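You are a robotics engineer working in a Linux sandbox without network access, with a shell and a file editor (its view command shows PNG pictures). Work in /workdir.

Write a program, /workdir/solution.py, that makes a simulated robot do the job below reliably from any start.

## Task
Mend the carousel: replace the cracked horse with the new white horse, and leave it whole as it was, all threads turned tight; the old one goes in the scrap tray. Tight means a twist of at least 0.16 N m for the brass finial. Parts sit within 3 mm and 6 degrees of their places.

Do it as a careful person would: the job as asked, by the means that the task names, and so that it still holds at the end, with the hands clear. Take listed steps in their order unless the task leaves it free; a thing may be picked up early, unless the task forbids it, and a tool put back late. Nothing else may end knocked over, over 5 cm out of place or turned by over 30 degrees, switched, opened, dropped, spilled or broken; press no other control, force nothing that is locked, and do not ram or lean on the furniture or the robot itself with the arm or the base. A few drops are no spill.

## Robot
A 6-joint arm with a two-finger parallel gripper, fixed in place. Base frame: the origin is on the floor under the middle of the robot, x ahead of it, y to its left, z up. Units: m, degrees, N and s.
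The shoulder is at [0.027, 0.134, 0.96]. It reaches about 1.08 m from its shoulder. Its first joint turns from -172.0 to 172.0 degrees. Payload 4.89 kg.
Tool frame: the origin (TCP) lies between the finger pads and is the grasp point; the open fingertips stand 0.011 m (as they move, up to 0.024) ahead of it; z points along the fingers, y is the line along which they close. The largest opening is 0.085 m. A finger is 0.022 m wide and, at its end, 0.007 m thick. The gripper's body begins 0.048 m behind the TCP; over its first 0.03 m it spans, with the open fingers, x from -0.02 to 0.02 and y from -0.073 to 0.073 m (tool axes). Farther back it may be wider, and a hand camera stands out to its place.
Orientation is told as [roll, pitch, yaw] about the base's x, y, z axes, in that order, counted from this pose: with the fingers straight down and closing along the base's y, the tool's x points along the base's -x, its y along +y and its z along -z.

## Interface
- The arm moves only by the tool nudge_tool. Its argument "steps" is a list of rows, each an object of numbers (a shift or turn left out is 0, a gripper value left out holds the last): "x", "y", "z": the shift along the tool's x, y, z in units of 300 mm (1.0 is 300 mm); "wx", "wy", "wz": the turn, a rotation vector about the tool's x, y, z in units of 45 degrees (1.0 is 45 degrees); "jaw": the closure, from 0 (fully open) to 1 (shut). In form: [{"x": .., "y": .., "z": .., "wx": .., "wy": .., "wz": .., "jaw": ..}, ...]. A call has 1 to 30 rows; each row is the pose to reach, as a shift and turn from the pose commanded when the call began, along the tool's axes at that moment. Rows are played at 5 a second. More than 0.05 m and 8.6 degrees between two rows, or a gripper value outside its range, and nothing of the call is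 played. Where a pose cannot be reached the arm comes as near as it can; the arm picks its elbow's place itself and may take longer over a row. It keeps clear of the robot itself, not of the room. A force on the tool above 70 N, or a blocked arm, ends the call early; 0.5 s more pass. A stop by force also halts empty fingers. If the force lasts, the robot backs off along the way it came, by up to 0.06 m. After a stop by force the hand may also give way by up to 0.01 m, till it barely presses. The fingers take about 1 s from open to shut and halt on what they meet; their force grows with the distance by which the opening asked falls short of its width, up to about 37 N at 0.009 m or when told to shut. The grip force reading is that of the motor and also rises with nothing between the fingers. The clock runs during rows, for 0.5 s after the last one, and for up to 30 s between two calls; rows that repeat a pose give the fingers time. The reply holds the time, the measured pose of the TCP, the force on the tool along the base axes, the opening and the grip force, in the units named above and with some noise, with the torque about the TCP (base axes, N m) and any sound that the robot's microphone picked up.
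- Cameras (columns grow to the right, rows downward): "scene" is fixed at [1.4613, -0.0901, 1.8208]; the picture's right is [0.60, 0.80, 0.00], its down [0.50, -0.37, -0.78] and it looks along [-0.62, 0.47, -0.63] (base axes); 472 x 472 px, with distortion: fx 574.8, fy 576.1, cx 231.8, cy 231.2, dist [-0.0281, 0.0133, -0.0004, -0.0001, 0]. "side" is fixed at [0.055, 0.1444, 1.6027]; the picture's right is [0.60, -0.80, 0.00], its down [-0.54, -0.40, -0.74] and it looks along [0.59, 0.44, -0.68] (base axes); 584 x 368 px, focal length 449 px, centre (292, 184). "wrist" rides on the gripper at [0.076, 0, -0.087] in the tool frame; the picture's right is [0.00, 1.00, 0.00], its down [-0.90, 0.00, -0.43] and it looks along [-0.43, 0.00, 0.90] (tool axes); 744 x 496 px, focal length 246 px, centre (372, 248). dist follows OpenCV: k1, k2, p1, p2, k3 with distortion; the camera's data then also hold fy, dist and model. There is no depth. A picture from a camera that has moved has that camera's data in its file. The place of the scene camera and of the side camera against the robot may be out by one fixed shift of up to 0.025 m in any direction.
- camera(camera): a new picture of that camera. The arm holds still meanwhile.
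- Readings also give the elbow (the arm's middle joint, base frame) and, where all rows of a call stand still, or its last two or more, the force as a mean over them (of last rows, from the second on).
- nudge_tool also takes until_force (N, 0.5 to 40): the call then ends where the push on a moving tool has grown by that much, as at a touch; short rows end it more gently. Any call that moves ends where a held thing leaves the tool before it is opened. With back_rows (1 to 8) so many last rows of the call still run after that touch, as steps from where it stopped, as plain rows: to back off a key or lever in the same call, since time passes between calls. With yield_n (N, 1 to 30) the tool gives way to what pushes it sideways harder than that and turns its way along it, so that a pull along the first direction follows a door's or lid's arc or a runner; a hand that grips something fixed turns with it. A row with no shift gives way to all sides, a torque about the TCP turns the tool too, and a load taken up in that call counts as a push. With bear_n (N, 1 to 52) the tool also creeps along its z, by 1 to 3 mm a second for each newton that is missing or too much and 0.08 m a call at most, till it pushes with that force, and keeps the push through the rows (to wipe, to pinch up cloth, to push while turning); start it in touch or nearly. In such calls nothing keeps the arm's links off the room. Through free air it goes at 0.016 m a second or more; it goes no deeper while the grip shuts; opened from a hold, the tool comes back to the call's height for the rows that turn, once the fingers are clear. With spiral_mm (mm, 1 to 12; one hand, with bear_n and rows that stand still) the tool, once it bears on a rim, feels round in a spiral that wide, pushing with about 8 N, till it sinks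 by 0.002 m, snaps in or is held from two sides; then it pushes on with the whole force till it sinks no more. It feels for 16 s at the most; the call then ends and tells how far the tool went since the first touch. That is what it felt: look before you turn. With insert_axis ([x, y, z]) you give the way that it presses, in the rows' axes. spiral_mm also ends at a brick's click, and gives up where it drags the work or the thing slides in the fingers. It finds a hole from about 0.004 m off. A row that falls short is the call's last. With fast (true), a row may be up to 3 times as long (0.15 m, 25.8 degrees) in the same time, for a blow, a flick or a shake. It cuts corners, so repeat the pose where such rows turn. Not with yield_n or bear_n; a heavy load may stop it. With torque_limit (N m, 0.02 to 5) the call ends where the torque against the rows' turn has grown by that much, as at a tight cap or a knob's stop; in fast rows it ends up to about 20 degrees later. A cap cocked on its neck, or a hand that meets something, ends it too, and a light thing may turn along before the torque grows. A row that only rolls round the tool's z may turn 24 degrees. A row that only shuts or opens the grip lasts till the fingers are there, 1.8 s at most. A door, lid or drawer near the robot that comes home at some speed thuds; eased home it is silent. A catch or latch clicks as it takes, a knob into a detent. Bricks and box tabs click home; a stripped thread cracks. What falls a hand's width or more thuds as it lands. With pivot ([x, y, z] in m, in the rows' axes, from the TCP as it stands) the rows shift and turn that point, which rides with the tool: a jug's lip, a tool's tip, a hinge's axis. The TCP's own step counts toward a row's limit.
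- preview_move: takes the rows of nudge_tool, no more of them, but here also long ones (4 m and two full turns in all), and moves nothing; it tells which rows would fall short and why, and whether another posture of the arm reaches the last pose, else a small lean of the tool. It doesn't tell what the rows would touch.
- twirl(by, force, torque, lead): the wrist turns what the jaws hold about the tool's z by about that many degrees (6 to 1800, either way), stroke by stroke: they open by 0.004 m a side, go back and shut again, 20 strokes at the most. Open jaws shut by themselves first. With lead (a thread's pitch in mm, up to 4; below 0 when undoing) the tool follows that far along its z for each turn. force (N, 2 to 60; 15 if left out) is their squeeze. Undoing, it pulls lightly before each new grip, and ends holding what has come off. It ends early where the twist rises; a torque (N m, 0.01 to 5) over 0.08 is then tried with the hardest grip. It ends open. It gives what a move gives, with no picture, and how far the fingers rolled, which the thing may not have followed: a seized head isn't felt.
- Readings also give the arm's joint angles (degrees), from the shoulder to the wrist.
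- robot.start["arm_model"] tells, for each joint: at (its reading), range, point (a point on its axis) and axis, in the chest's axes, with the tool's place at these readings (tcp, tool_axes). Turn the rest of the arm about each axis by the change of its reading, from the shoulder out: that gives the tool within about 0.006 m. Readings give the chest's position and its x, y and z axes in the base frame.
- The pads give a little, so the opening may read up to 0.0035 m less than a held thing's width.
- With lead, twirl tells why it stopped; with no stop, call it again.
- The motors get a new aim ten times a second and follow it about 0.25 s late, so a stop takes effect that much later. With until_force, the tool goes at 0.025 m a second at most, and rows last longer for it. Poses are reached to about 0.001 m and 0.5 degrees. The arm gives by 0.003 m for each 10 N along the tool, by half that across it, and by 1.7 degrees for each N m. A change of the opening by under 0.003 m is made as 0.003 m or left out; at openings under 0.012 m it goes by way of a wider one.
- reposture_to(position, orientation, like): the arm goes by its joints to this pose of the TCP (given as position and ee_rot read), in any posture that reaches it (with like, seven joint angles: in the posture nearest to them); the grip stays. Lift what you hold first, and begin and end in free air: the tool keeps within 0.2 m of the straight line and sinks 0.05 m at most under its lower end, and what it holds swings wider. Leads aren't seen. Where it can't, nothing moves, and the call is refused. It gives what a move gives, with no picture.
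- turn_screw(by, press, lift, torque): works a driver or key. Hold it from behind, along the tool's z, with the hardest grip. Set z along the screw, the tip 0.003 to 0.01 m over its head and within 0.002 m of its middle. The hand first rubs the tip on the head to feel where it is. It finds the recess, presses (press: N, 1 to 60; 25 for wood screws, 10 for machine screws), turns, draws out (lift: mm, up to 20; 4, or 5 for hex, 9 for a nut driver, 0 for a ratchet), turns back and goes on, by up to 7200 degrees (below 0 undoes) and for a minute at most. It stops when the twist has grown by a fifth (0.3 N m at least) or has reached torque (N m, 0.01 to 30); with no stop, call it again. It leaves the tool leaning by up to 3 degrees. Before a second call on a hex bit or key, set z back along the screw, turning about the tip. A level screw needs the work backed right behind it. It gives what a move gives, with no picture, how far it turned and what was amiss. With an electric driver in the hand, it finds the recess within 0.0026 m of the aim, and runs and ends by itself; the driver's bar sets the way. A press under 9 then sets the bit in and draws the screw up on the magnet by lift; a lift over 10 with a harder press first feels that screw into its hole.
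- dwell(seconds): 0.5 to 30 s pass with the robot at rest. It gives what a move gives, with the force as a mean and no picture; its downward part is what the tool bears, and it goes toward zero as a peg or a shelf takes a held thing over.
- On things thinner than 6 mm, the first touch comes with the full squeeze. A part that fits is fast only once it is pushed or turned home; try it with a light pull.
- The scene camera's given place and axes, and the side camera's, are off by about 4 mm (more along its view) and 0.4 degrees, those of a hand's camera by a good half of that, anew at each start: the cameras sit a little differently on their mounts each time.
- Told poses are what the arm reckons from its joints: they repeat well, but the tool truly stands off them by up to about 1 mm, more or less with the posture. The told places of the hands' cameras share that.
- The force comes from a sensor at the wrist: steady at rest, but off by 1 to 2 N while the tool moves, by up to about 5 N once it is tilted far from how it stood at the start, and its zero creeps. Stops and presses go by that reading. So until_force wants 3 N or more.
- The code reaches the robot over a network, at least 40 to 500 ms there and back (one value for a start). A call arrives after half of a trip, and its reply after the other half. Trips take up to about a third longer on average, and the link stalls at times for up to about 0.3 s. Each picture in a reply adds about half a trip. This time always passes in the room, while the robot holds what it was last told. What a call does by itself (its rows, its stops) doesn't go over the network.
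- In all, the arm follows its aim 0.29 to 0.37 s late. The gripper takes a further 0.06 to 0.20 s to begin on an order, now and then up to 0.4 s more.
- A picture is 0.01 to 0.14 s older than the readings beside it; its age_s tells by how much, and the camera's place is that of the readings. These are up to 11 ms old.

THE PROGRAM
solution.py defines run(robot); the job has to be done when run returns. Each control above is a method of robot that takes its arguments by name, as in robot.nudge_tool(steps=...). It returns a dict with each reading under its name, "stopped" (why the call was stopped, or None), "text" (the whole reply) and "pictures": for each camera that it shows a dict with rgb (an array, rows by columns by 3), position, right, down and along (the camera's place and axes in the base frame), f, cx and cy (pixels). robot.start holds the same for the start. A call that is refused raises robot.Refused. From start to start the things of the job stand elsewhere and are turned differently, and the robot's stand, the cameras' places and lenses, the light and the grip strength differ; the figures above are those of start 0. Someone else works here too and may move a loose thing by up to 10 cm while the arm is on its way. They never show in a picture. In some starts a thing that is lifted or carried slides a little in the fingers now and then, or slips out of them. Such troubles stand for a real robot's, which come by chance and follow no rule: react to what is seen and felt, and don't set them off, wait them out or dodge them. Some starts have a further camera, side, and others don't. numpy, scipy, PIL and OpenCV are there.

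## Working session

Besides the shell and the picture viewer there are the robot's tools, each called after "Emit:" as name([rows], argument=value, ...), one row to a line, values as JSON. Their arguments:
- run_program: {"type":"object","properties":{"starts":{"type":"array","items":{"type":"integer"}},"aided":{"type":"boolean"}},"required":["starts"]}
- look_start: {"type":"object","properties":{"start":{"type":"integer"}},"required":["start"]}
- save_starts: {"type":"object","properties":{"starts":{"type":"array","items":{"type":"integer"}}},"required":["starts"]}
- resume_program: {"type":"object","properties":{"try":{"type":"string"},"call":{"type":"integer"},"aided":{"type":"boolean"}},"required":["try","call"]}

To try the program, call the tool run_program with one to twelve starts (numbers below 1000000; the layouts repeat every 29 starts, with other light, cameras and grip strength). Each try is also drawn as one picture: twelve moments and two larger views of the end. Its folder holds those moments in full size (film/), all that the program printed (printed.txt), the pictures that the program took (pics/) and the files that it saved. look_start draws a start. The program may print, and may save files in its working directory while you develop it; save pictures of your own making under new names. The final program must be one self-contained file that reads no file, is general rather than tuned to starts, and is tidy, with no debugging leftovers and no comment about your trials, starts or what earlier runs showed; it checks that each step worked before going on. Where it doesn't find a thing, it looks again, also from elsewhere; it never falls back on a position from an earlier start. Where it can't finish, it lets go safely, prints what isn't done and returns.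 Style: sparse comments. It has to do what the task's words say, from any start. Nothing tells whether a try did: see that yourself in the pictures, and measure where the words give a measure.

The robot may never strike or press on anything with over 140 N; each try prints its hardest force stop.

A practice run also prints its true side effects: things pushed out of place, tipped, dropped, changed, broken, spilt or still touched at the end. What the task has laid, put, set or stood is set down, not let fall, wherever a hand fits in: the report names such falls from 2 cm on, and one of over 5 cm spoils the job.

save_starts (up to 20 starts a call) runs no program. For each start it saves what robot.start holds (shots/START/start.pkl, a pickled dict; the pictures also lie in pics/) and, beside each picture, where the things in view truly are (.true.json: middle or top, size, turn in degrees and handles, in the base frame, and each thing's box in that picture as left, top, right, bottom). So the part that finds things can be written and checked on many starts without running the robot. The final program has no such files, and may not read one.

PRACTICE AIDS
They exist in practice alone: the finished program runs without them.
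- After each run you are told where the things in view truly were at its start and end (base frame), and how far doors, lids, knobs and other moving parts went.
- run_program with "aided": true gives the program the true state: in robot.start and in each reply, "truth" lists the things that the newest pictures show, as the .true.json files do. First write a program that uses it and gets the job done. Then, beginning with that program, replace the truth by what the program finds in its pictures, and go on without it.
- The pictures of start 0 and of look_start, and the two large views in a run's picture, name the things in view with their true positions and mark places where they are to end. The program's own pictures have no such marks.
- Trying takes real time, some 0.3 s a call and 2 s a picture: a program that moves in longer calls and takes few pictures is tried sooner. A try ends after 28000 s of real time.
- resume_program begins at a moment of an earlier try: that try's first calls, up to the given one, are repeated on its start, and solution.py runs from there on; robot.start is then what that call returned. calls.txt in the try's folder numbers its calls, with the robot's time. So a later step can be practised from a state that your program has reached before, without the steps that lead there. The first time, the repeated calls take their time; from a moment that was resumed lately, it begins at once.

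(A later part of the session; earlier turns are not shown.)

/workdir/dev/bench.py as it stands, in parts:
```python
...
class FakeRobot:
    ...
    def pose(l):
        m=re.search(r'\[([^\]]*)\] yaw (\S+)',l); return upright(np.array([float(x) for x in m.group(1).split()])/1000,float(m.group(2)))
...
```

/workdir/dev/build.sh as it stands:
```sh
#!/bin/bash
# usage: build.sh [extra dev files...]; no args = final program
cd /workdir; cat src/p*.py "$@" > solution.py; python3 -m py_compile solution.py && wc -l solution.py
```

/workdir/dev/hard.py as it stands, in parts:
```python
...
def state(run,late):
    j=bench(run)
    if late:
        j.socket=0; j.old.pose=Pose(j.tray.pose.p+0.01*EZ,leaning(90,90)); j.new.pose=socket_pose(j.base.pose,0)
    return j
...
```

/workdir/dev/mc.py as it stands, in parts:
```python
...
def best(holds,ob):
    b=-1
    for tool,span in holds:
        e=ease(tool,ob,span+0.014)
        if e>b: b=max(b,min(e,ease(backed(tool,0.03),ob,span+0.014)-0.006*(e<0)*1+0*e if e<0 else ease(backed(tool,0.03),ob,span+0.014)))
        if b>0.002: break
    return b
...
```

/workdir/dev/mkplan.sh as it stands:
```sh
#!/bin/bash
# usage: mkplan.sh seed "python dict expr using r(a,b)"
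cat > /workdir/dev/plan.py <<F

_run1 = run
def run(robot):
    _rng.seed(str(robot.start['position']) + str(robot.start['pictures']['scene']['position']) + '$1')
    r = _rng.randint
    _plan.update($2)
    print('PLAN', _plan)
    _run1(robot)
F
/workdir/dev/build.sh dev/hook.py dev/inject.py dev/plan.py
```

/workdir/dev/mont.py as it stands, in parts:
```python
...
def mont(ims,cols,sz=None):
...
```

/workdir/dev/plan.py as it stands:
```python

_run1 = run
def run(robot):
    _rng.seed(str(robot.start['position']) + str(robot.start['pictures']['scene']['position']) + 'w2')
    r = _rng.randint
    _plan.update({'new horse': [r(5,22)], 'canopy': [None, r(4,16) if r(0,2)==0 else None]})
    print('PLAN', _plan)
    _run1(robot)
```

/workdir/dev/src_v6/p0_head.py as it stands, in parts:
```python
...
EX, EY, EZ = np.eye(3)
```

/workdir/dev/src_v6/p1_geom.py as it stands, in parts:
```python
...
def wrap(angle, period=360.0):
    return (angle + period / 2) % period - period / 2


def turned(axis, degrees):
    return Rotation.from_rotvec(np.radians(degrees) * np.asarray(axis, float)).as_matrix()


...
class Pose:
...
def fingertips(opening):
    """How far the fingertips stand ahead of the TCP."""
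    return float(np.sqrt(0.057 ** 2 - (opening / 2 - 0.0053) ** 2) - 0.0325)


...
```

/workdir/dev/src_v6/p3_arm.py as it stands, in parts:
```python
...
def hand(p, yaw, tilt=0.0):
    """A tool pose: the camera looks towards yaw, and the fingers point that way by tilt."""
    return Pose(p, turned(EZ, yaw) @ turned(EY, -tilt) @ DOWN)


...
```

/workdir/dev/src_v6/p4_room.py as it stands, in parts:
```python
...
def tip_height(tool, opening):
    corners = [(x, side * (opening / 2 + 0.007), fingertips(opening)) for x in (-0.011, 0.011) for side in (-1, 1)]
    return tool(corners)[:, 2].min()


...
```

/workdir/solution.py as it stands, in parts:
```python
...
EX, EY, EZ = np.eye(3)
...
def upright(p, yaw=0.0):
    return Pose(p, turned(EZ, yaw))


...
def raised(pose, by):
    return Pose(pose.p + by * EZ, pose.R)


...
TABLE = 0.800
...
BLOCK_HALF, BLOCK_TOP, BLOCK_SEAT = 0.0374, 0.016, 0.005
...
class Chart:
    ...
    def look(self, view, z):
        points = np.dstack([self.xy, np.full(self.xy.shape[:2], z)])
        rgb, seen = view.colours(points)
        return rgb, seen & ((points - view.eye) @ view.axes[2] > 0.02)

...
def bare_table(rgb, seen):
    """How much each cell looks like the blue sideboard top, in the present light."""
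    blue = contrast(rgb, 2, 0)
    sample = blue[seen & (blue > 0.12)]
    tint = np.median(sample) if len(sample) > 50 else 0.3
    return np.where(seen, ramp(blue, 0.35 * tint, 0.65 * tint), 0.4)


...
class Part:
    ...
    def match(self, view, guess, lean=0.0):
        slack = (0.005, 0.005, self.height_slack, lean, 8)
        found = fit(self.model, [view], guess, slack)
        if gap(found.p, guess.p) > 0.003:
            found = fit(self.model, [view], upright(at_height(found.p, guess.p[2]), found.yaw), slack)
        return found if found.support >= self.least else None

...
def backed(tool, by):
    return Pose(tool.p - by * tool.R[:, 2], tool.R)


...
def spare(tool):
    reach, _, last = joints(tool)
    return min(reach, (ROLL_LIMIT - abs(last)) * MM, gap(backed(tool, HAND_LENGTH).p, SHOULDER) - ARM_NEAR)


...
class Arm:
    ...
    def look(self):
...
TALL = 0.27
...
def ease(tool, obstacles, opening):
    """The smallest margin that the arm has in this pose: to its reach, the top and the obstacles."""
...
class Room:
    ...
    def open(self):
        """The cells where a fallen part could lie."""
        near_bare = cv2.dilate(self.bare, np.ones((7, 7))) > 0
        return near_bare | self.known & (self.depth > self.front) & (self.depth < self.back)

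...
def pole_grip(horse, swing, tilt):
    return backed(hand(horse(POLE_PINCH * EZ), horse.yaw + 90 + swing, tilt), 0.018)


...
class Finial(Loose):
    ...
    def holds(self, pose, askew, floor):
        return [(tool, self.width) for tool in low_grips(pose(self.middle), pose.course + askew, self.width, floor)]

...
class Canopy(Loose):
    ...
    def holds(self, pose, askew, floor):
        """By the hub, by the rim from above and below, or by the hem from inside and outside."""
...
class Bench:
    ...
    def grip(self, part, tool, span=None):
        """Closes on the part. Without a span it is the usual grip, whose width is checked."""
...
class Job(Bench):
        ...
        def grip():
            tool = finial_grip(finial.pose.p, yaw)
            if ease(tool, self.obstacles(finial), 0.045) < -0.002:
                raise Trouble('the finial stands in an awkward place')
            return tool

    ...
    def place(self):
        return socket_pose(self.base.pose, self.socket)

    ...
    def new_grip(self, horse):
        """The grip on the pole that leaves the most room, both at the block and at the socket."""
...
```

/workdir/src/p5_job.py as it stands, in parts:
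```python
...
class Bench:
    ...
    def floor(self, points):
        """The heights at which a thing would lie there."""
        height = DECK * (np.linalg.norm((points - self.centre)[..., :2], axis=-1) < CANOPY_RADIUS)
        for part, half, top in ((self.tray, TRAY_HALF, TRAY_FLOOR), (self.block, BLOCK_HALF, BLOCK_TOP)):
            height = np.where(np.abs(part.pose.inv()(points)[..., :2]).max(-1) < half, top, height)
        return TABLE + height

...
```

```bash
cd /workdir; cat > /tmp/e.py <<'EOF'
from dev.ed import sub
sub(6,'''        """The grip on the pole that leaves the most room, both at the block and at the socket."""
        obstacles = self.obstacles(self.new)

        def margin(choice):
            here, there = (pole_grip(pose, *choice) for pose in (horse, self.place()))
            return min(0.012, ease(here, obstacles, 0.02), spare(there), spare(raised(there, 0.03)))

        choices = ((swing, tilt) for tilt in (25, 35, 10) for swing in (0, -15, 15, -30, 30, -45, 45))
        return pole_grip(horse, *max(choices, key=margin))
''','''        """The grip on the pole that leaves the most room, both at the block and at the socket; and that room."""
        obstacles, grips = self.obstacles(self.new), []
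        for tilt, swing in product((25, 35, 10), (0, -15, 15, -30, 30, -45, 45)):
            here, there = (pole_grip(pose, swing, tilt) for pose in (horse, self.place()))
            grips.append((here, min(0.012, ease(here, obstacles, 0.02), spare(there), spare(raised(there, 0.03)))))
        return max(grips, key=lambda grip: grip[1])
''')
sub(6,"backed(self.new_grip(block.pose @ stand), 0.035)","backed(self.new_grip(block.pose @ stand)[0], 0.035)")
sub(6,"self.grip(new, self.new_grip(new.pose))","self.grip(new, self.new_grip(new.pose)[0])")
sub(6,'''        goals = [upright(block.pose(BLOCK_SEAT * EZ), yaw) for yaw in yaws]
''','''        best, *others = (upright(block.pose(BLOCK_SEAT * EZ), yaw) for yaw in yaws)
        goals = [best] + [pose for pose in others if self.new_grip(pose)[1] > 0.003]
''')
EOF
PYTHONPATH=. python3 /tmp/e.py; dev/build.sh
cat > dev/fell.py <<'EOF'
import re,glob,numpy as np
rows=[]
for f in sorted(glob.glob('/workdir/runs/0*_start*/printed.txt')):
    run=f.split('/')[-2]; L=open(f).read().split('\n'); back=None; pend=None
    for i,l in enumerate(L):
        m=re.match(r'MOUNT .*?\] \[.*?\] \[(.*?)\].*front (\S+) back (\S+)',l)
        if m: c=np.array(m[1].split(),float)[:2]; front,back=float(m[2])*1000,float(m[3])*1000
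        m=re.match(r'INJECT finial.*\[(.*?)\]',l)
        if m: pend=('inj',float(m[1].split(',')[2]))
        m=re.match(r'  #\d+ \S+ (\S+) \[(.*?)\].*held thing left',l)
        if m and ('finial' in m[1] or 'screw_on' in m[1]): pend=('REAL',float(m[2].split(',')[2]))
        m=re.match(r'SIGHTINGS finial.*TRUE \[(.*?)\] yaw \S+ tilt (\d+)',l)
        if m and pend and back:
            p=np.array(m[1].split(','),float)*1000
            stuck=any('cannot get at' in x and 'finial' in x for x in L[i:])
            rows.append((run,*pend,p,np.hypot(*(p[:2]-c)),back-p[1],int(m[2]),stuck)); pend=None
print(len(rows),'real',sum(r[1]=='REAL' for r in rows))
for name,sel in (('high',[r for r in rows if r[2]>0.93]),('low',[r for r in rows if r[2]<=0.93])):
    print(name,len(sel),'floor',sum(r[3][2]<700 for r in sel),'wall<20',sum(r[5]<20 and r[3][2]>700 for r in sel),'wall 20-60',sum(20<=r[5]<60 and r[3][2]>700 for r in sel),'r<115',sum(r[4]<115 and r[3][2]>700 for r in sel),'stuck',sum(r[7] for r in sel))
for r in rows:
    if r[7] or r[5]<60 or r[3][2]<700: print(r[0],r[1],'z%.2f'%r[2],r[3].round(),'r %.0f wall %.0f tilt %d'%r[4:7],'STUCK'*r[7])
EOF
python3 dev/fell.py; grep -n "FINIAL_BALLS\b\|FINIAL_WIDTH\b\|FINIAL_GRIP\b" solution.py | head -5; sed -n 421,433p solution.py
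```

```text
1973 solution.py
38 real 38
high 23 floor 3 wall<20 2 wall 20-60 1 r<115 5 stuck 8
low 15 floor 0 wall<20 0 wall 20-60 0 r<115 2 stuck 1
022_start10 REAL z0.99 [374. 936. 809.] r 281 wall 8 tilt 121 STUCK
022_start12 REAL z1.03 [318. 190.  15.] r 480 wall 653 tilt 0 
022_start16 REAL z0.99 [348. 859. 815.] r 370 wall 36 tilt 0 
022_start17 REAL z1.01 [714. 368.  15.] r 341 wall 523 tilt 0 
022_start18 REAL z1.03 [523. 691. 815.] r 117 wall 153 tilt 0 STUCK
022_start19 REAL z0.99 [804. 543. 813.] r 189 wall 249 tilt 90 STUCK
022_start19 REAL z1.03 [757. 569. 809.] r 137 wall 223 tilt 123 STUCK
022_start20 REAL z1.03 [593. 570. 813.] r 274 wall 374 tilt 90 STUCK
022_start20 REAL z0.85 [583. 575. 809.] r 263 wall 369 tilt 123 STUCK
022_start23 REAL z1.01 [663. 580. 809.] r 129 wall 262 tilt 123 STUCK
049_start5000 REAL z0.98 [-140.   45.   13.] r 858 wall 799 tilt 90 
049_start5006 REAL z1.00 [470. 692. 815.] r 99 wall 152 tilt 0 STUCK
050_start5004 REAL z0.99 [231. 889. 813.] r 479 wall 11 tilt 90 STUCK
308:FINIAL_WIDTH, FINIAL_GRIP, FINIAL_HEIGHT = 0.025, 0.011, 0.030
422:    radius, tip = FINIAL_WIDTH / 2, FINIAL_HEIGHT * EZ
427:    behind = spike[:, :3] + sight * ((FINIAL_GRIP - spike[:, 2]) / sight[:, 2])[:, None]
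428:    rows = [post(eye, (0, 0, 0), radius, 0.0, FINIAL_GRIP, WARM, 3), spike[np.hypot(*behind[:, :2].T) > radius]]
429:    for z, up in ((0.0, -1), (FINIAL_GRIP, 1)):
def finial_model(eye):
    radius, tip = FINIAL_WIDTH / 2, FINIAL_HEIGHT * EZ
    side = unit(np.cross(EZ, eye))
    spike = np.vstack([line(0.022 * EZ + 0.0062 * out, tip + 0.0005 * out, out + 0.6 * EZ, WARM, 4)
                       for out in (side, -side)] + [edges(tip, side, EZ, WARM)] * 3)
    sight = spike[:, :3] - eye
    behind = spike[:, :3] + sight * ((FINIAL_GRIP - spike[:, 2]) / sight[:, 2])[:, None]
    rows = [post(eye, (0, 0, 0), radius, 0.0, FINIAL_GRIP, WARM, 3), spike[np.hypot(*behind[:, :2].T) > radius]]
    for z, up in ((0.0, -1), (FINIAL_GRIP, 1)):
        angles = half_round(eye, (eye[2] - z) * up > 0, 14)
        rows.append(arc(radius, z, WARM, angles, heading(angles) + up * EZ))
    return np.vstack(rows)
```

```bash
cd /workdir; python3 -m dev.stuck 050_start5004 231 889 90 35 | head -7; python3 -m dev.stuck 022_start10 374 936 121 12 | head -7; grep -n "FINIAL_BALLS" -A2 solution.py | head -8
```

```text
[0.6167 0.6048 0.8   ] 89.63737487792969 0.48616175464325945 0.8964700125371902
    (-16, -72, 1, 'spare 71', 'table 14', [(1, -2), (3, -1), (7, -10), (8, -16), (9, -15), (15, -4)], array([-0.65,  0.49, -0.57]))
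    (-26, 90, 15, 'spare 41', 'table 14', [(1, -1), (3, -2), (6, -14), (7, -3), (8, -3), (15, -26)], array([-0.47,  0.67, -0.57]))
    (-27, -55, 0, 'spare 31', 'table 16', [(1, -3), (3, -3), (7, -7), (8, -18), (9, -27), (10, -9), (11, -14), (13, -2), (14, -8)], array([-0.6 ,  0.22, -0.77]))
    (-29, -55, 1, 'spare 28', 'table 14', [(1, -1), (3, -4), (7, -6), (8, -15), (9, -27), (10, -3), (11, -2)], array([-0.77,  0.28, -0.57]))
    (-29, -55, 3, 'spare 31', 'table 16', [(0, -3), (2, -2), (4, -6), (5, -19), (6, -29), (10, -8), (12, -2), (13, -1), (14, -5)], array([-0.63,  0.23, -0.74]))
    (-30, -55, 2, 'spare 30', 'table 17', [(0, -3), (2, -3), (4, -9), (5, -16), (6, -26), (10, -15), (12, -10), (13, -11), (14, -20), (15, -23)], array([-0.47,  0.17, -0.87]))
[0.4752 0.6737 0.8   ] 90.0 0.5287000000000005 0.9487000000000009
    (-16, 40, 14, 'spare 79', 'table 12', [(1, -3), (3, -3), (7, -6), (8, -10), (9, -5), (16, -16)], array([ 0.44,  0.56, -0.71]))
    (-17, 40, 7, 'spare 45', 'table 17', [(1, -3), (3, -4), (7, -9), (8, -14), (9, -17), (12, -2), (16, -17)], array([ 0.31,  0.39, -0.87]))
    (-21, 25, 14, 'spare 57', 'table 12', [(1, -3), (3, -1), (7, -8), (8, -18), (9, -21)], array([ 0.56,  0.43, -0.71]))
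    (-24, 72, 8, 'spare 9', 'table 17', [(2, -5), (3, 0), (4, 1), (5, -2), (6, -1), (10, 2), (11, -24), (16, -16)], array([ 0.04,  0.34, -0.94]))
    (-25, 25, 9, 'spare 14', 'table 16', [(0, 0), (2, -2), (4, -7), (5, -16), (6, -25), (11, -12)], array([ 0.51,  0.39, -0.77]))
    (-27, 40, 8, 'spare 0', 'table 17', [(0, -5), (2, -3), (4, -10), (5, -19), (6, -26), (10, -6), (11, -27)], array([ 0.21,  0.27, -0.94]))
446:FINIAL_BALLS = tagged(rings((10.5, 2, 12), (10.5, 9, 12), (4, 21, 4), (0, 28, 1)), 0.002)
447-HORSE_BALLS = np.vstack([np.unique(HORSE_LIMBS.reshape(-1, 4), axis=0), (0, 0, 0.005, 0.005), (0, 0, 0.012, 0.006),
448-                         tagged(MM * np.outer((24, 36, 68, 78, 88, 99), EZ), 0.002)])
--
1092:    width, balls, marks, middle = FINIAL_WIDTH, FINIAL_BALLS, FINIAL_MARKS, FINIAL_GRIP / 2 * EZ
1093-    footprint, doubt, trust = 0.03, 0.0025, 0.63
1094-    askews = 0, 25, -25, 12, -12, 55, -55, 40, -40, 90, 72, -72
```

View /workdir/runs/050_start5004/film.png

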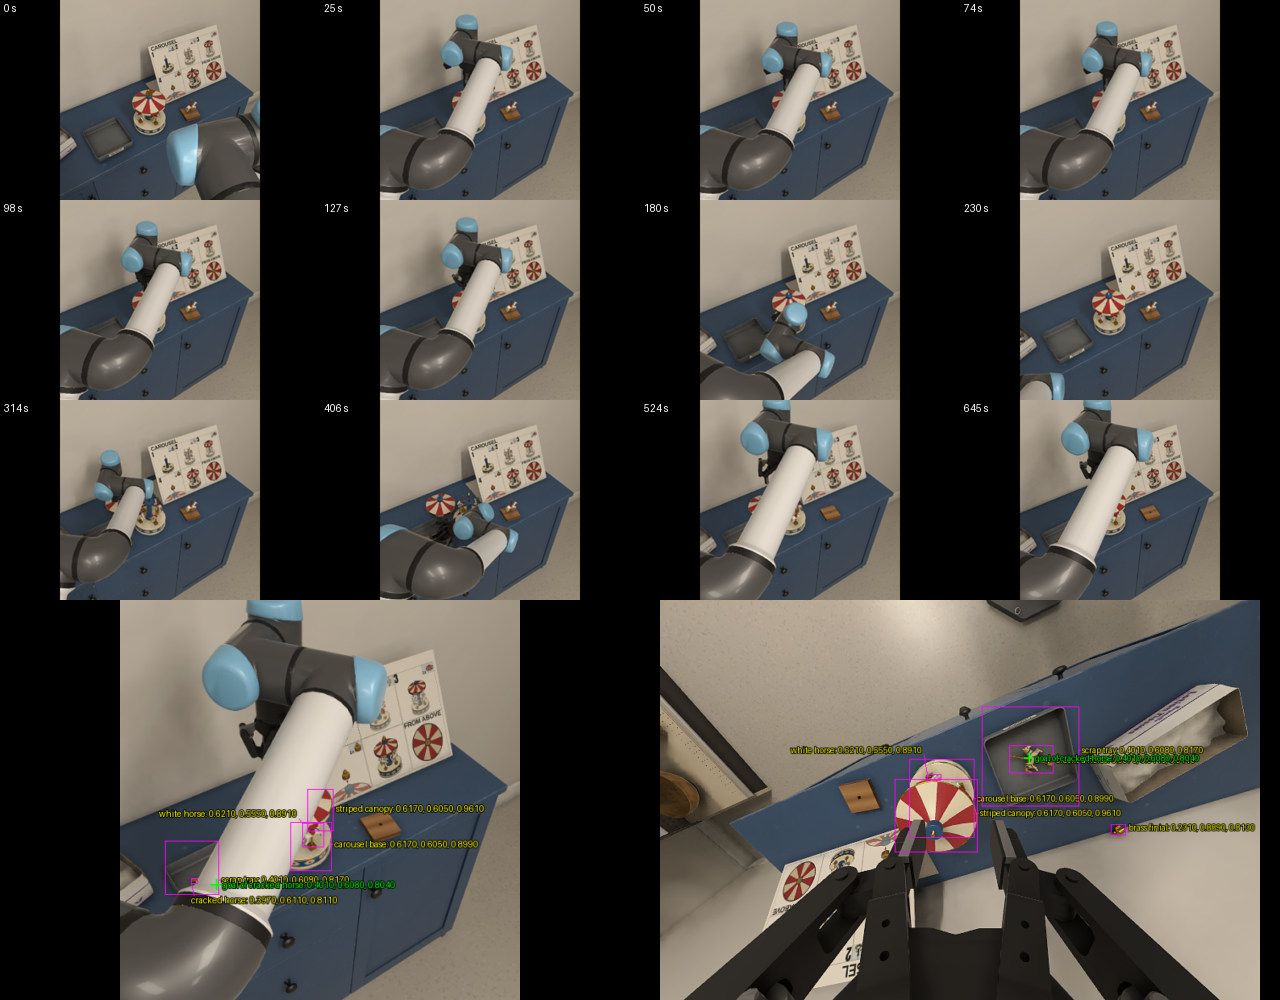

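```bash
cd /workdir; cat > dev/carve.py <<'EOF'
from dev.mc import *
def tops(room,views,levels=(0.21,0.18,0.15,0.12,0.09)):
    top=np.full(room.blue.shape,TALL,np.float32)
    for h in levels:
        empty=np.zeros_like(room.blue)
        for v in views: empty|=bare_table(*room.chart.look(v,TABLE+h))>0.5
        top[cv2.medianBlur(empty,3)>0]=h
    return top
def carved(j,run,ob,extra=()):
    top=tops(j.room,[V(run,'v%02d'%k) for k in list(range(5))+list(extra)])
    o=ob.copy(); m=abs(o[:,2]-TABLE-TALL)<1e-6
    c=np.round((o[m,:2]-j.room.chart.xy[0,0])/0.005).astype(int); o[m,2]=TABLE+top[c[:,1],c[:,0]]
    return o
if __name__=='__main__':
    ims=[]
    for run,c,extra in (('050_start5004',(231,889,90,35),range(18,39)),('022_start10',(374,936,121,12),()),('049_start5006',(470,692,0,156),()),('049_start5000',(300,830,90,0),())):
        j=state(run,True); p=fin(j,*c); ob=j.obstacles(j.finial)
        low=ob.copy(); low[(low[:,0]<j.tray.pose.p[0]-0.05)&(abs(low[:,2]-TABLE-TALL)<1e-6),2]=TABLE+0.1
        o=carved(j,run,ob); H=[h for a in j.finial.askews for h in j.finial.holds(p,a,j.floor)]
        print(run,[round(1000*best(H,x),1) for x in (ob,low,o,carved(j,run,ob,extra))])
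        im=np.full((330,600,3),255,np.uint8); T=lambda q:(int((q[0]+0.2)*500),int((1.03-q[1])*500))
        for q in o[np.argsort(o[:,2])]:
            h=min((q[2]-TABLE)/0.27,1); cv2.circle(im,T(q),2,[int(x) for x in cv2.applyColorMap(np.uint8([[255*h]]),cv2.COLORMAP_JET)[0,0]],-1)
        cv2.circle(im,T(p.p),6,(0,0,0),2); ims.append(im)
    cv2.imwrite('/tmp/a.png',mont(ims,2))
EOF
python3 -m dev.carve; sed -n 512,519p solution.py; grep -m2 -o "'name': 'tissue box'[^}]*" -r shots/0/*.json shots/0/pics/*.json 2>/dev/null | head -2; grep -h -A12 "tissue box" shots/0/pics/*true.json 2>/dev/null | tr -d ' \n' | cut -c1-400
```

```text
050_start5004 [np.float64(-16.3), np.float64(-13.9), np.float64(-16.3), np.float64(-16.3)]
022_start10 [np.float64(-16.4), np.float64(-16.4), np.float64(-16.4), np.float64(-16.4)]
049_start5006 [np.float64(-12.0), np.float64(-12.0), np.float64(-12.0), np.float64(-12.0)]
049_start5000 [np.float64(1.7), np.float64(1.7), np.float64(1.7), np.float64(1.7)]
def bare_table(rgb, seen):
    """How much each cell looks like the blue sideboard top, in the present light."""
    blue = contrast(rgb, 2, 0)
    sample = blue[seen & (blue > 0.12)]
    tint = np.median(sample) if len(sample) > 50 else 0.3
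    return np.where(seen, ramp(blue, 0.35 * tint, 0.65 * tint), 0.4)
```

View /tmp/a.png

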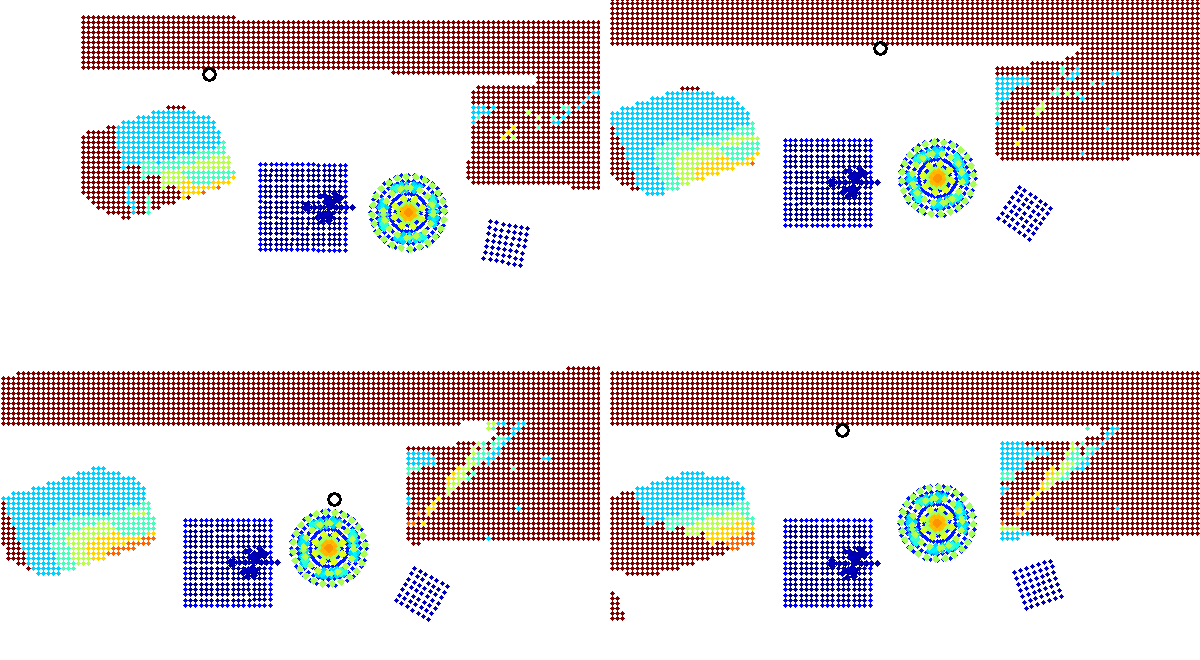

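```bash
cd /workdir; cat > dev/anyway.py <<'EOF'
from dev.carve import *
for run,c in (('050_start5004',(231,889,90,35)),('022_start10',(374,936,121,12)),('049_start5006',(470,692,0,156))):
    j=state(run,True); part=j.finial; p=fin(j,*c); ob=j.obstacles(part); pinch=p(part.middle); res=[]
    low=ob.copy(); low[(low[:,0]<j.tray.pose.p[0]-0.05)&(abs(low[:,2]-TABLE-TALL)<1e-6),2]=TABLE+0.1
    for yaw,tilt,roll in product(range(0,360,12),range(-66,61,9),(0,15,-15,30,-30)):
        tool=backed(hand(pinch,yaw,tilt)@Pose(0*EZ,turned(EX,roll)),fingertips(part.width)-0.009)
        tool=raised(tool,max(j.floor(pinch)+0.002-tip_height(tool,part.width+0.014),0))
        e=ease(tool,low,0.039)
        if e>-0.02: res.append((round(1000*e),round(1000*ease(tool,ob,0.039)),round(1000*ease(backed(tool,0.03),ob,0.039)),yaw,tilt,roll,round(wrap(yaw-p.course,180))))
    print(run,'low',sorted(res,reverse=True)[:4]); print('   tall',sorted(res,key=lambda r:-r[1])[:4])
EOF
time python3 -m dev.anyway
```

```text
050_start5004 low [(-4, -26, -8, 96, 42, -30, 61), (-4, -71, -62, 96, 33, -15, 61), (-5, -28, -14, 96, 33, -30, 61), (-5, -49, -32, 108, 42, -15, 73)]
   tall [(-10, -10, 2, 288, -57, 30, 73), (-10, -10, 3, 300, -57, 15, 85), (-10, -10, 2, 348, -57, -30, -47), (-12, -12, -6, 276, -57, 30, 61)]
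022_start10 low [(-5, -5, -8, 84, 42, 30, 72), (-7, -7, -7, 84, 33, 30, 72), (-10, -10, 1, 96, 24, 30, 84), (-11, -11, 0, 72, 33, 15, 60)]
   tall [(-5, -5, -8, 84, 42, 30, 72), (-7, -7, -7, 84, 33, 30, 72), (-10, -10, 1, 96, 24, 30, 84), (-11, -11, 0, 72, 33, 15, 60)]
049_start5006 low [(-4, -4, -14, 252, 15, -15, 72), (-7, -7, -8, 276, 24, -30, -84), (-7, -7, -16, 36, -12, 15, 36), (-7, -7, -1000, 132, -12, -15, -48)]
   tall [(-4, -4, -14, 252, 15, -15, 72), (-7, -7, -16, 36, -12, 15, 36), (-7, -7, -1000, 132, -12, -15, -48), (-7, -7, -8, 276, 24, -30, -84)]
real	0m7.666s
user	0m7.530s
sys	0m0.129s
```

```bash
cd /workdir; dev/mkplan.sh w2 "{'new horse': [r(5,17)]}"
```

```text
2101 solution.py
```

Emit:
run_program(starts=[5002,5012,5004,5020,5021,5022,5023,5024,5025,5026], aided=true)

```text
start 5002: the program ran to its end; ended at 2211 s after 528 calls; force stops 0; side effects: none; picture: runs/051_start5002/film.png
truly, at the start (base frame, m): carousel base middle [0.517, 0.594, 0.899], turned 4.0 degrees; white horse middle [0.749, 0.622, 0.855], turned -5.0 degrees; white horse middle [0.567, 0.598, 0.891], turned 94.0 degrees; white horse middle [0.512, 0.644, 0.891], turned -176.0 degrees; white horse middle [0.467, 0.59, 0.891], turned -86.0 degrees; striped canopy middle [0.517, 0.594, 0.961], turned 4.0 degrees; brass finial middle [0.517, 0.594, 1.004], turned 4.0 degrees; cracked horse middle [0.521, 0.544, 0.891], turned 4.0 degrees; scrap tray top [0.305, 0.615, 0.804], turned 0.0 degrees
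truly, at the end (base frame, m): carousel base middle [0.517, 0.594, 0.899], turned 4.0 degrees; white horse middle [0.656, 0.586, 0.807], turned -101.0 degrees; white horse middle [0.567, 0.598, 0.891], turned 94.0 degrees; white horse middle [0.513, 0.644, 0.891], turned -176.0 degrees; white horse middle [0.467, 0.59, 0.891], turned -86.0 degrees; striped canopy middle [0.452, 0.784, 0.827], turned -15.0 degrees; brass finial middle [0.332, 0.754, 0.815], turned 71.0 degrees; cracked horse middle [0.302, 0.607, 0.811], turned -14.0 degrees; scrap tray top [0.305, 0.614, 0.804], turned 0.0 degrees; scrap tray middle [0.305, 0.614, 0.817], turned 0.0 degrees
truly, parts that move: top wrapping sideboard drawer slides from 0 (shut) to 308 (open) mm: 0 at the start, 0 to 0 on the way, 0 at the end
                                                                                                                                                                                                                                                                                                                                                                                                                                                                                                                                                                                                                                                                                                                                                                                                                                                                                                                                                                                                                                                                                                                                                                                                                                                                                                                                                                                                                                                                                                                                                                                                                                                     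                                                                                                                                                                                                                                                                                                                                                                                                                                                                                                                                                                                                                                                                                                                                                                                                                                                                                                                                             .

start 5012: the program ran to its end; ended at 871 s after 414 calls; force stops 0; side effects: none; picture: runs/051_start5012/film.png
truly, at the start (base frame, m): carousel base middle [0.6, 0.625, 0.899], turned 6.0 degrees; white horse middle [0.797, 0.559, 0.855], turned 28.0 degrees; white horse middle [0.649, 0.631, 0.891], turned 96.0 degrees; white horse middle [0.593, 0.675, 0.891], turned -174.0 degrees; white horse middle [0.55, 0.619, 0.891], turned -84.0 degrees; striped canopy middle [0.6, 0.625, 0.961], turned 6.0 degrees; brass finial middle [0.6, 0.625, 1.004], turned 6.0 degrees; cracked horse middle [0.606, 0.575, 0.891], turned 6.0 degrees; scrap tray top [0.405, 0.615, 0.804], turned 0.0 degrees
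truly, at the end (base frame, m): carousel base middle [0.6, 0.626, 0.899], turned 6.0 degrees; white horse middle [0.606, 0.576, 0.891], turned 6.0 degrees; white horse middle [0.649, 0.632, 0.891], turned 96.0 degrees; white horse middle [0.594, 0.675, 0.891], turned -174.0 degrees; white horse middle [0.55, 0.619, 0.891], turned -84.0 degrees; striped canopy middle [0.6, 0.626, 0.961], turned 5.0 degrees; brass finial middle [0.6, 0.626, 1.004], turned 122.0 degrees; cracked horse middle [0.412, 0.62, 0.811], turned 109.0 degrees; scrap tray top [0.405, 0.615, 0.804], turned 0.0 degrees; scrap tray middle [0.405, 0.615, 0.817], turned 0.0 degrees
truly, parts that move: top wrapping sideboard drawer slides from 0 (shut) to 308 (open) mm: 0 at the start, 0 to 0 on the way, 0 at the end; middle wrapping sideboard drawer slides from 0 (shut) to 308 (open) mm: 0 at the start, 0 to 0 on the way, 0 at the end
                                                                                                                                                                                                                                                                                                                                                                                                                                                                                                                                                                                                                                                                                                                                                                                                                                                                                                                                                                                                                                                                                                                                                                                                                                                                                                                                                                                                                                                                                                                                       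                                                                                                                                                                                                                                                                                                                                                                                                                                                                                                                                                                                                                                                                                                                                                                                                                                                                                                                                                                                                                                                           .

start 5004: the program ran to its end; ended at 2904 s after 727 calls; force stops 0; side effects: none; picture: runs/051_start5004/film.png
truly, at the start (base frame, m): carousel base middle [0.617, 0.605, 0.899], turned 4.0 degrees; white horse middle [0.813, 0.544, 0.855], turned -10.0 degrees; white horse middle [0.667, 0.609, 0.891], turned 94.0 degrees; white horse middle [0.567, 0.601, 0.891], turned -86.0 degrees; striped canopy middle [0.617, 0.605, 0.961], turned 4.0 degrees; brass finial middle [0.617, 0.605, 1.004], turned 4.0 degrees; cracked horse middle [0.621, 0.555, 0.891], turned 4.0 degrees; scrap tray top [0.405, 0.615, 0.804], turned 0.0 degrees
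truly, at the end (base frame, m): carousel base middle [0.617, 0.605, 0.899], turned 4.0 degrees; white horse middle [0.397, 0.807, 0.807], turned -101.0 degrees; white horse middle [0.667, 0.609, 0.891], turned 94.0 degrees; white horse middle [0.613, 0.655, 0.891], turned -176.0 degrees; white horse middle [0.567, 0.601, 0.891], turned -86.0 degrees; striped canopy middle [0.552, 0.78, 0.827], turned 14.0 degrees; brass finial middle [0.432, 0.765, 0.815], turned 71.0 degrees; cracked horse middle [0.4, 0.62, 0.811], turned -121.0 degrees; scrap tray top [0.405, 0.615, 0.804], turned 0.0 degrees; scrap tray middle [0.405, 0.615, 0.817], turned 0.0 degrees
truly, parts that move: top wrapping sideboard drawer slides from 0 (shut) to 308 (open) mm: 0 at the start, 0 to 0 on the way, 0 at the end; middle wrapping sideboard drawer slides from 0 (shut) to 308 (open) mm: 0 at the start, 0 to 0 on the way, 0 at the end
                                                                                                                                                                                                                                                                                                                                                                                                                                                                                                                                                                                                                                                                                                                                                                                                                                                                                                                                                                                                                                                                                                                                                                                                                                                                                                                                                                                                                                                                                                                               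                                                                                                                                                                                                                                                                                                                                                                                                                                                                                                                                                                                                                                                                                                                                                                                                                                                                                                                                                                                                                                                                   .

start 5020: the program ran to its end; ended at 516 s after 293 calls; force stops 0; side effects: none; picture: runs/051_start5020/film.png
truly, at the start (base frame, m): carousel base middle [0.535, 0.653, 0.899], turned -1.0 degrees; white horse middle [0.747, 0.613, 0.855], turned -30.0 degrees; white horse middle [0.585, 0.653, 0.891], turned 89.0 degrees; white horse middle [0.485, 0.653, 0.891], turned -91.0 degrees; striped canopy middle [0.535, 0.653, 0.961], turned -1.0 degrees; brass finial middle [0.535, 0.653, 1.004], turned -1.0 degrees; cracked horse middle [0.535, 0.603, 0.891], turned -1.0 degrees; scrap tray top [0.305, 0.665, 0.804], turned 0.0 degrees
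truly, at the end (base frame, m): carousel base middle [0.535, 0.653, 0.899], turned -1.0 degrees; white horse middle [0.536, 0.603, 0.891], turned -2.0 degrees; white horse middle [0.585, 0.653, 0.891], turned 89.0 degrees; white horse middle [0.485, 0.653, 0.891], turned -91.0 degrees; striped canopy middle [0.536, 0.653, 0.961], turned -1.0 degrees; brass finial middle [0.535, 0.653, 1.004], turned 63.0 degrees; cracked horse middle [0.298, 0.669, 0.811], turned -121.0 degrees; scrap tray top [0.305, 0.665, 0.804], turned 0.0 degrees; scrap tray middle [0.305, 0.665, 0.817], turned 0.0 degrees
truly, parts that move: top wrapping sideboard drawer slides from 0 (shut) to 308 (open) mm: 0 at the start, 0 to 0 on the way, 0 at the end; middle wrapping sideboard drawer slides from 0 (shut) to 308 (open) mm: 0 at the start, 0 to 0 on the way, 0 at the end; right wrapping sideboard door turns from 0 (shut) to 108 (open) degrees: 0 at the start, 0 to 0 on the way, 0 at the end
                                                                                                                                                                                                                                                                                                                                                                                                                                                                                                                                                                                                                                                                                                                                                                                                                                                                                                                                                                                                                                                                                                                                                                                                                                                                                                                                                                                                                                                                   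                                                                                                                                                                                                                                                                                                                                                                                                                                                                                                                                                                                                                                                                                                                                                                                                                                                                                                                                                                                                                                                                                                                               .

start 5021: the program ran to its end; ended at 508 s after 255 calls; force stops 0; side effects: none; picture: runs/051_start5021/film.png
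truly, at the start (base frame, m): carousel base middle [0.56, 0.641, 0.899], turned -15.0 degrees; white horse middle [0.738, 0.576, 0.855], turned -24.0 degrees; white horse middle [0.512, 0.653, 0.891], turned -105.0 degrees; striped canopy middle [0.56, 0.641, 0.961], turned -15.0 degrees; brass finial middle [0.56, 0.641, 1.004], turned -15.0 degrees; cracked horse middle [0.549, 0.592, 0.891], turned -15.0 degrees; scrap tray top [0.355, 0.615, 0.804], turned 0.0 degrees
truly, at the end (base frame, m): carousel base middle [0.56, 0.64, 0.899], turned -15.0 degrees; white horse middle [0.548, 0.591, 0.891], turned -16.0 degrees; white horse middle [0.512, 0.652, 0.891], turned -105.0 degrees; striped canopy middle [0.56, 0.64, 0.961], turned -15.0 degrees; brass finial middle [0.56, 0.64, 1.004], turned -61.0 degrees; cracked horse middle [0.35, 0.619, 0.811], turned -114.0 degrees; scrap tray top [0.355, 0.615, 0.804], turned 0.0 degrees; scrap tray middle [0.355, 0.615, 0.817], turned 0.0 degrees; wooden block middle [0.737, 0.576, 0.808], turned -24.0 degrees
truly, parts that move: top wrapping sideboard drawer slides from 0 (shut) to 308 (open) mm: 0 at the start, 0 to 0 on the way, 0 at the end; middle wrapping sideboard drawer slides from 0 (shut) to 308 (open) mm: 0 at the start, 0 to 0 on the way, 0 at the end
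                                                                                                                                                                                                                                                                                                                                                                                                                                                                                                                                                                                                                                                                                                                                                                                                                                                                                                                                                                                                                                                                                                                                                                                                                                                                                                                                                                                                                                                                                                                                                                                                                                                                                                                                                                                                                                                                                                                                                                                                                                                                                                                                                                                                                                                                                                                                                                                                                                                                                                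                                                                                                  .

start 5022: the program ran to its end; ended at 1864 s after 564 calls; force stops 0; side effects: none; picture: runs/051_start5022/film.png
truly, at the start (base frame, m): carousel base middle [0.47, 0.58, 0.899], turned 9.0 degrees; white horse middle [0.62, 0.542, 0.855], turned -11.0 degrees; white horse middle [0.519, 0.588, 0.891], turned 99.0 degrees; white horse middle [0.461, 0.629, 0.891], turned -171.0 degrees; white horse middle [0.42, 0.571, 0.891], turned -81.0 degrees; striped canopy middle [0.47, 0.58, 0.961], turned 9.0 degrees; brass finial middle [0.47, 0.58, 1.004], turned 9.0 degrees; cracked horse middle [0.478, 0.53, 0.891], turned 9.0 degrees; scrap tray top [0.255, 0.565, 0.804], turned 0.0 degrees
truly, at the end (base frame, m): carousel base middle [0.47, 0.58, 0.899], turned 9.0 degrees; white horse middle [0.721, 0.54, 0.807], turned 0.0 degrees; white horse middle [0.519, 0.588, 0.891], turned 99.0 degrees; white horse middle [0.461, 0.629, 0.891], turned -171.0 degrees; white horse middle [0.42, 0.571, 0.891], turned -81.0 degrees; striped canopy middle [0.39, 0.74, 0.827], turned 20.0 degrees; brass finial middle [0.27, 0.709, 0.815], turned 79.0 degrees; cracked horse middle [0.251, 0.557, 0.811], turned -31.0 degrees; scrap tray top [0.255, 0.565, 0.804], turned 0.0 degrees; scrap tray middle [0.255, 0.565, 0.817], turned 0.0 degrees; wooden block middle [0.62, 0.542, 0.808], turned -11.0 degrees
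truly, parts that move: top wrapping sideboard drawer slides from 0 (shut) to 308 (open) mm: 0 at the start, 0 to 0 on the way, 0 at the end; middle wrapping sideboard drawer slides from 0 (shut) to 308 (open) mm: 0 at the start, 0 to 0 on the way, 0 at the end; right wrapping sideboard door turns from 0 (shut) to 108 (open) degrees: 0 at the start, 0 to 0 on the way, 0 at the end
                                                                                                                                                                                                                                                                                                                                                                                                                                                                                                                                                                                                                                                                                                                                                                                                                                                                                                                                                                                                                                                                                                                                                                                                                                                                                                                                                                                                                                                                                                                                                                                                                                                                                                                                                                                                                                                                                                                                                                                                                                                                                                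                                                                                                                                                                                                                                                                                                                                                                                                                                                                                                  .

start 5023: the program ran to its end; ended at 509 s after 205 calls; force stops 0; side effects: none; picture: runs/051_start5023/film.png
truly, at the start (base frame, m): carousel base middle [0.56, 0.669, 0.899], turned 21.0 degrees; white horse middle [0.628, 0.486, 0.855], turned 3.0 degrees; white horse middle [0.606, 0.688, 0.891], turned 111.0 degrees; white horse middle [0.541, 0.715, 0.891], turned -159.0 degrees; white horse middle [0.514, 0.65, 0.891], turned -69.0 degrees; striped canopy middle [0.56, 0.669, 0.961], turned 21.0 degrees; brass finial middle [0.56, 0.669, 1.004], turned 21.0 degrees; cracked horse middle [0.579, 0.622, 0.891], turned 21.0 degrees; scrap tray top [0.355, 0.565, 0.804], turned 0.0 degrees
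truly, at the end (base frame, m): carousel base middle [0.56, 0.669, 0.899], turned 21.0 degrees; white horse middle [0.626, 0.574, 0.807], turned -7.0 degrees; white horse middle [0.606, 0.688, 0.891], turned 111.0 degrees; white horse middle [0.541, 0.715, 0.891], turned -159.0 degrees; white horse middle [0.514, 0.65, 0.891], turned -69.0 degrees; striped canopy middle [0.376, 0.739, 0.827], turned 34.0 degrees; brass finial middle [0.511, 0.528, 0.815], turned 36.0 degrees; cracked horse middle [0.349, 0.559, 0.811], turned -37.0 degrees; scrap tray top [0.355, 0.565, 0.804], turned 0.0 degrees; scrap tray middle [0.355, 0.565, 0.817], turned 0.0 degrees; wooden block middle [0.627, 0.486, 0.808], turned 3.0 degrees
truly, parts that move: top wrapping sideboard drawer slides from 0 (shut) to 308 (open) mm: 0 at the start, 0 to 0 on the way, 0 at the end; middle wrapping sideboard drawer slides from 0 (shut) to 308 (open) mm: 0 at the start, 0 to 0 on the way, 0 at the end
                                                                                                                                                                                                                                                                                                                                                                                                                                                                                                                                                                                                                                                                                                                                                                                                                                                                                                                                                                                                                                                                                                                                                                                                                                                                                                                                                                                                                                                               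                                                                                                                                                                                                                                                                                                                                                                                                                                                                                                                                                                                                                                                                                                                                                                                                                                                                                                                                                                                                                                                                                                                                   .

start 5024: the program ran to its end; ended at 599 s after 252 calls; force stops 0; side effects: carousel horse on the floor; picture: runs/051_start5024/film.png
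truly, at the start (base frame, m): carousel base middle [0.59, 0.6, 0.899], turned 8.0 degrees; white horse middle [0.781, 0.551, 0.855], turned -25.0 degrees; white horse middle [0.639, 0.608, 0.891], turned 98.0 degrees; white horse middle [0.581, 0.649, 0.891], turned -172.0 degrees; white horse middle [0.54, 0.592, 0.891], turned -82.0 degrees; striped canopy middle [0.59, 0.6, 0.961], turned 8.0 degrees; brass finial middle [0.59, 0.6, 1.004], turned 8.0 degrees; cracked horse middle [0.598, 0.551, 0.891], turned 8.0 degrees; scrap tray top [0.355, 0.615, 0.804], turned 0.0 degrees
truly, at the end (base frame, m): carousel base middle [0.59, 0.6, 0.899], turned 8.0 degrees; white horse middle [0.159, 0.341, 0.007], turned -49.0 degrees; white horse middle [0.639, 0.608, 0.891], turned 98.0 degrees; white horse middle [0.581, 0.649, 0.891], turned -172.0 degrees; white horse middle [0.54, 0.592, 0.891], turned -82.0 degrees; striped canopy middle [0.525, 0.775, 0.827], turned 19.0 degrees; brass finial middle [0.406, 0.76, 0.815], turned 77.0 degrees; cracked horse middle [0.347, 0.613, 0.811], turned -65.0 degrees; scrap tray top [0.355, 0.615, 0.804], turned 0.0 degrees; scrap tray middle [0.355, 0.615, 0.817], turned 0.0 degrees
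truly, parts that move: top wrapping sideboard drawer slides from 0 (shut) to 308 (open) mm: 0 at the start, 0 to 0 on the way, 0 at the end
                                                                                                                                                                                                                                                                                                                                                                                                                                                                                                                                                                                                                                                                                                                                                                                                                                                                                                                                                                                                                                                                                                                                                                                                                                                                                                                                                                                                                                                                                                                                                                                                                                                                                                                                                                                                                                                                                                                                                                                                                                                                                                                                                                                                                                                                                                                                                   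                                                                                                                                                                                                                                               .

start 5025: the program ran to its end; ended at 587 s after 295 calls; force stops 0; side effects: none; picture: runs/051_start5025/film.png
truly, at the start (base frame, m): carousel base middle [0.514, 0.636, 0.899], turned -19.0 degrees; white horse middle [0.69, 0.474, 0.855], turned -3.0 degrees; white horse middle [0.561, 0.621, 0.891], turned 71.0 degrees; white horse middle [0.528, 0.684, 0.891], turned 161.0 degrees; white horse middle [0.466, 0.651, 0.891], turned -109.0 degrees; striped canopy middle [0.514, 0.636, 0.961], turned -19.0 degrees; brass finial middle [0.514, 0.636, 1.004], turned -19.0 degrees; cracked horse middle [0.499, 0.589, 0.891], turned -19.0 degrees; scrap tray top [0.305, 0.515, 0.804], turned 0.0 degrees; tissue box middle [0.049, 0.579, 0.836], turned 18.0 degrees
truly, at the end (base frame, m): carousel base middle [0.513, 0.636, 0.899], turned -19.0 degrees; white horse middle [0.498, 0.589, 0.891], turned -19.0 degrees; white horse middle [0.561, 0.621, 0.891], turned 71.0 degrees; white horse middle [0.528, 0.683, 0.891], turned 161.0 degrees; white horse middle [0.466, 0.651, 0.891], turned -109.0 degrees; striped canopy middle [0.513, 0.635, 0.961], turned -19.0 degrees; brass finial middle [0.513, 0.636, 1.004], turned 79.0 degrees; cracked horse middle [0.303, 0.508, 0.811], turned -18.0 degrees; scrap tray top [0.305, 0.515, 0.804], turned 0.0 degrees; scrap tray middle [0.305, 0.515, 0.817], turned 0.0 degrees; wooden block middle [0.689, 0.474, 0.808], turned -3.0 degrees
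truly, parts that move: top wrapping sideboard drawer slides from 0 (shut) to 308 (open) mm: 0 at the start, 0 to 0 on the way, 0 at the end
                                                                                                                                                                                                                                                                                                                                                                                                                                                                                                                                                                                                                                                                                                                                                                                                                                                                                                                                                                                                                                                                                                                                                                                                                                                                                                                                                                                                                                                                                                                                                                                                                                                                                                                                                                                                                                                                                                                                                                                                                                                                                                                                                                                                                                                                                                                                                   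                                                                                                                                                                                                                                               .

start 5026: the program ran to its end; ended at 2243 s after 592 calls; force stops 0; side effects: none; picture: runs/051_start5026/film.png
truly, at the start (base frame, m): carousel base middle [0.522, 0.709, 0.899], turned 23.0 degrees; white horse middle [0.74, 0.655, 0.855], turned -22.0 degrees; white horse middle [0.568, 0.73, 0.891], turned 113.0 degrees; white horse middle [0.502, 0.755, 0.891], turned -157.0 degrees; white horse middle [0.476, 0.689, 0.891], turned -67.0 degrees; striped canopy middle [0.522, 0.709, 0.961], turned 23.0 degrees; brass finial middle [0.522, 0.709, 1.004], turned 23.0 degrees; cracked horse middle [0.542, 0.664, 0.891], turned 23.0 degrees; scrap tray top [0.305, 0.715, 0.804], turned 0.0 degrees
truly, at the end (base frame, m): carousel base middle [0.522, 0.709, 0.899], turned 23.0 degrees; white horse middle [0.638, 0.654, 0.807], turned 0.0 degrees; white horse middle [0.568, 0.73, 0.891], turned 113.0 degrees; white horse middle [0.502, 0.755, 0.891], turned -157.0 degrees; white horse middle [0.476, 0.689, 0.891], turned -67.0 degrees; striped canopy middle [0.427, 0.885, 0.827], turned 33.0 degrees; brass finial middle [0.306, 0.855, 0.815], turned 88.0 degrees; cracked horse middle [0.31, 0.721, 0.811], turned 123.0 degrees; scrap tray top [0.305, 0.715, 0.804], turned 0.0 degrees; scrap tray middle [0.305, 0.715, 0.817], turned 0.0 degrees
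truly, parts that move: top wrapping sideboard drawer slides from 0 (shut) to 308 (open) mm: 0 at the start, 0 to 0 on the way, 0 at the end
                                                                                                                                                                                                                                                                                                                                                                                                                                                                                                                                                                                                                                                                                                                                                                                                                                                                                                                                                                                                                                                                                                                                                                                                                                                                                                                                                                                                                                                                                                                                                                                                                                                                                                                                                                                                                                                                                                                                                                                                                                                                                                                                                                                                                                                                                                                                                   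                                                                                                                                                                                                                                               .
```

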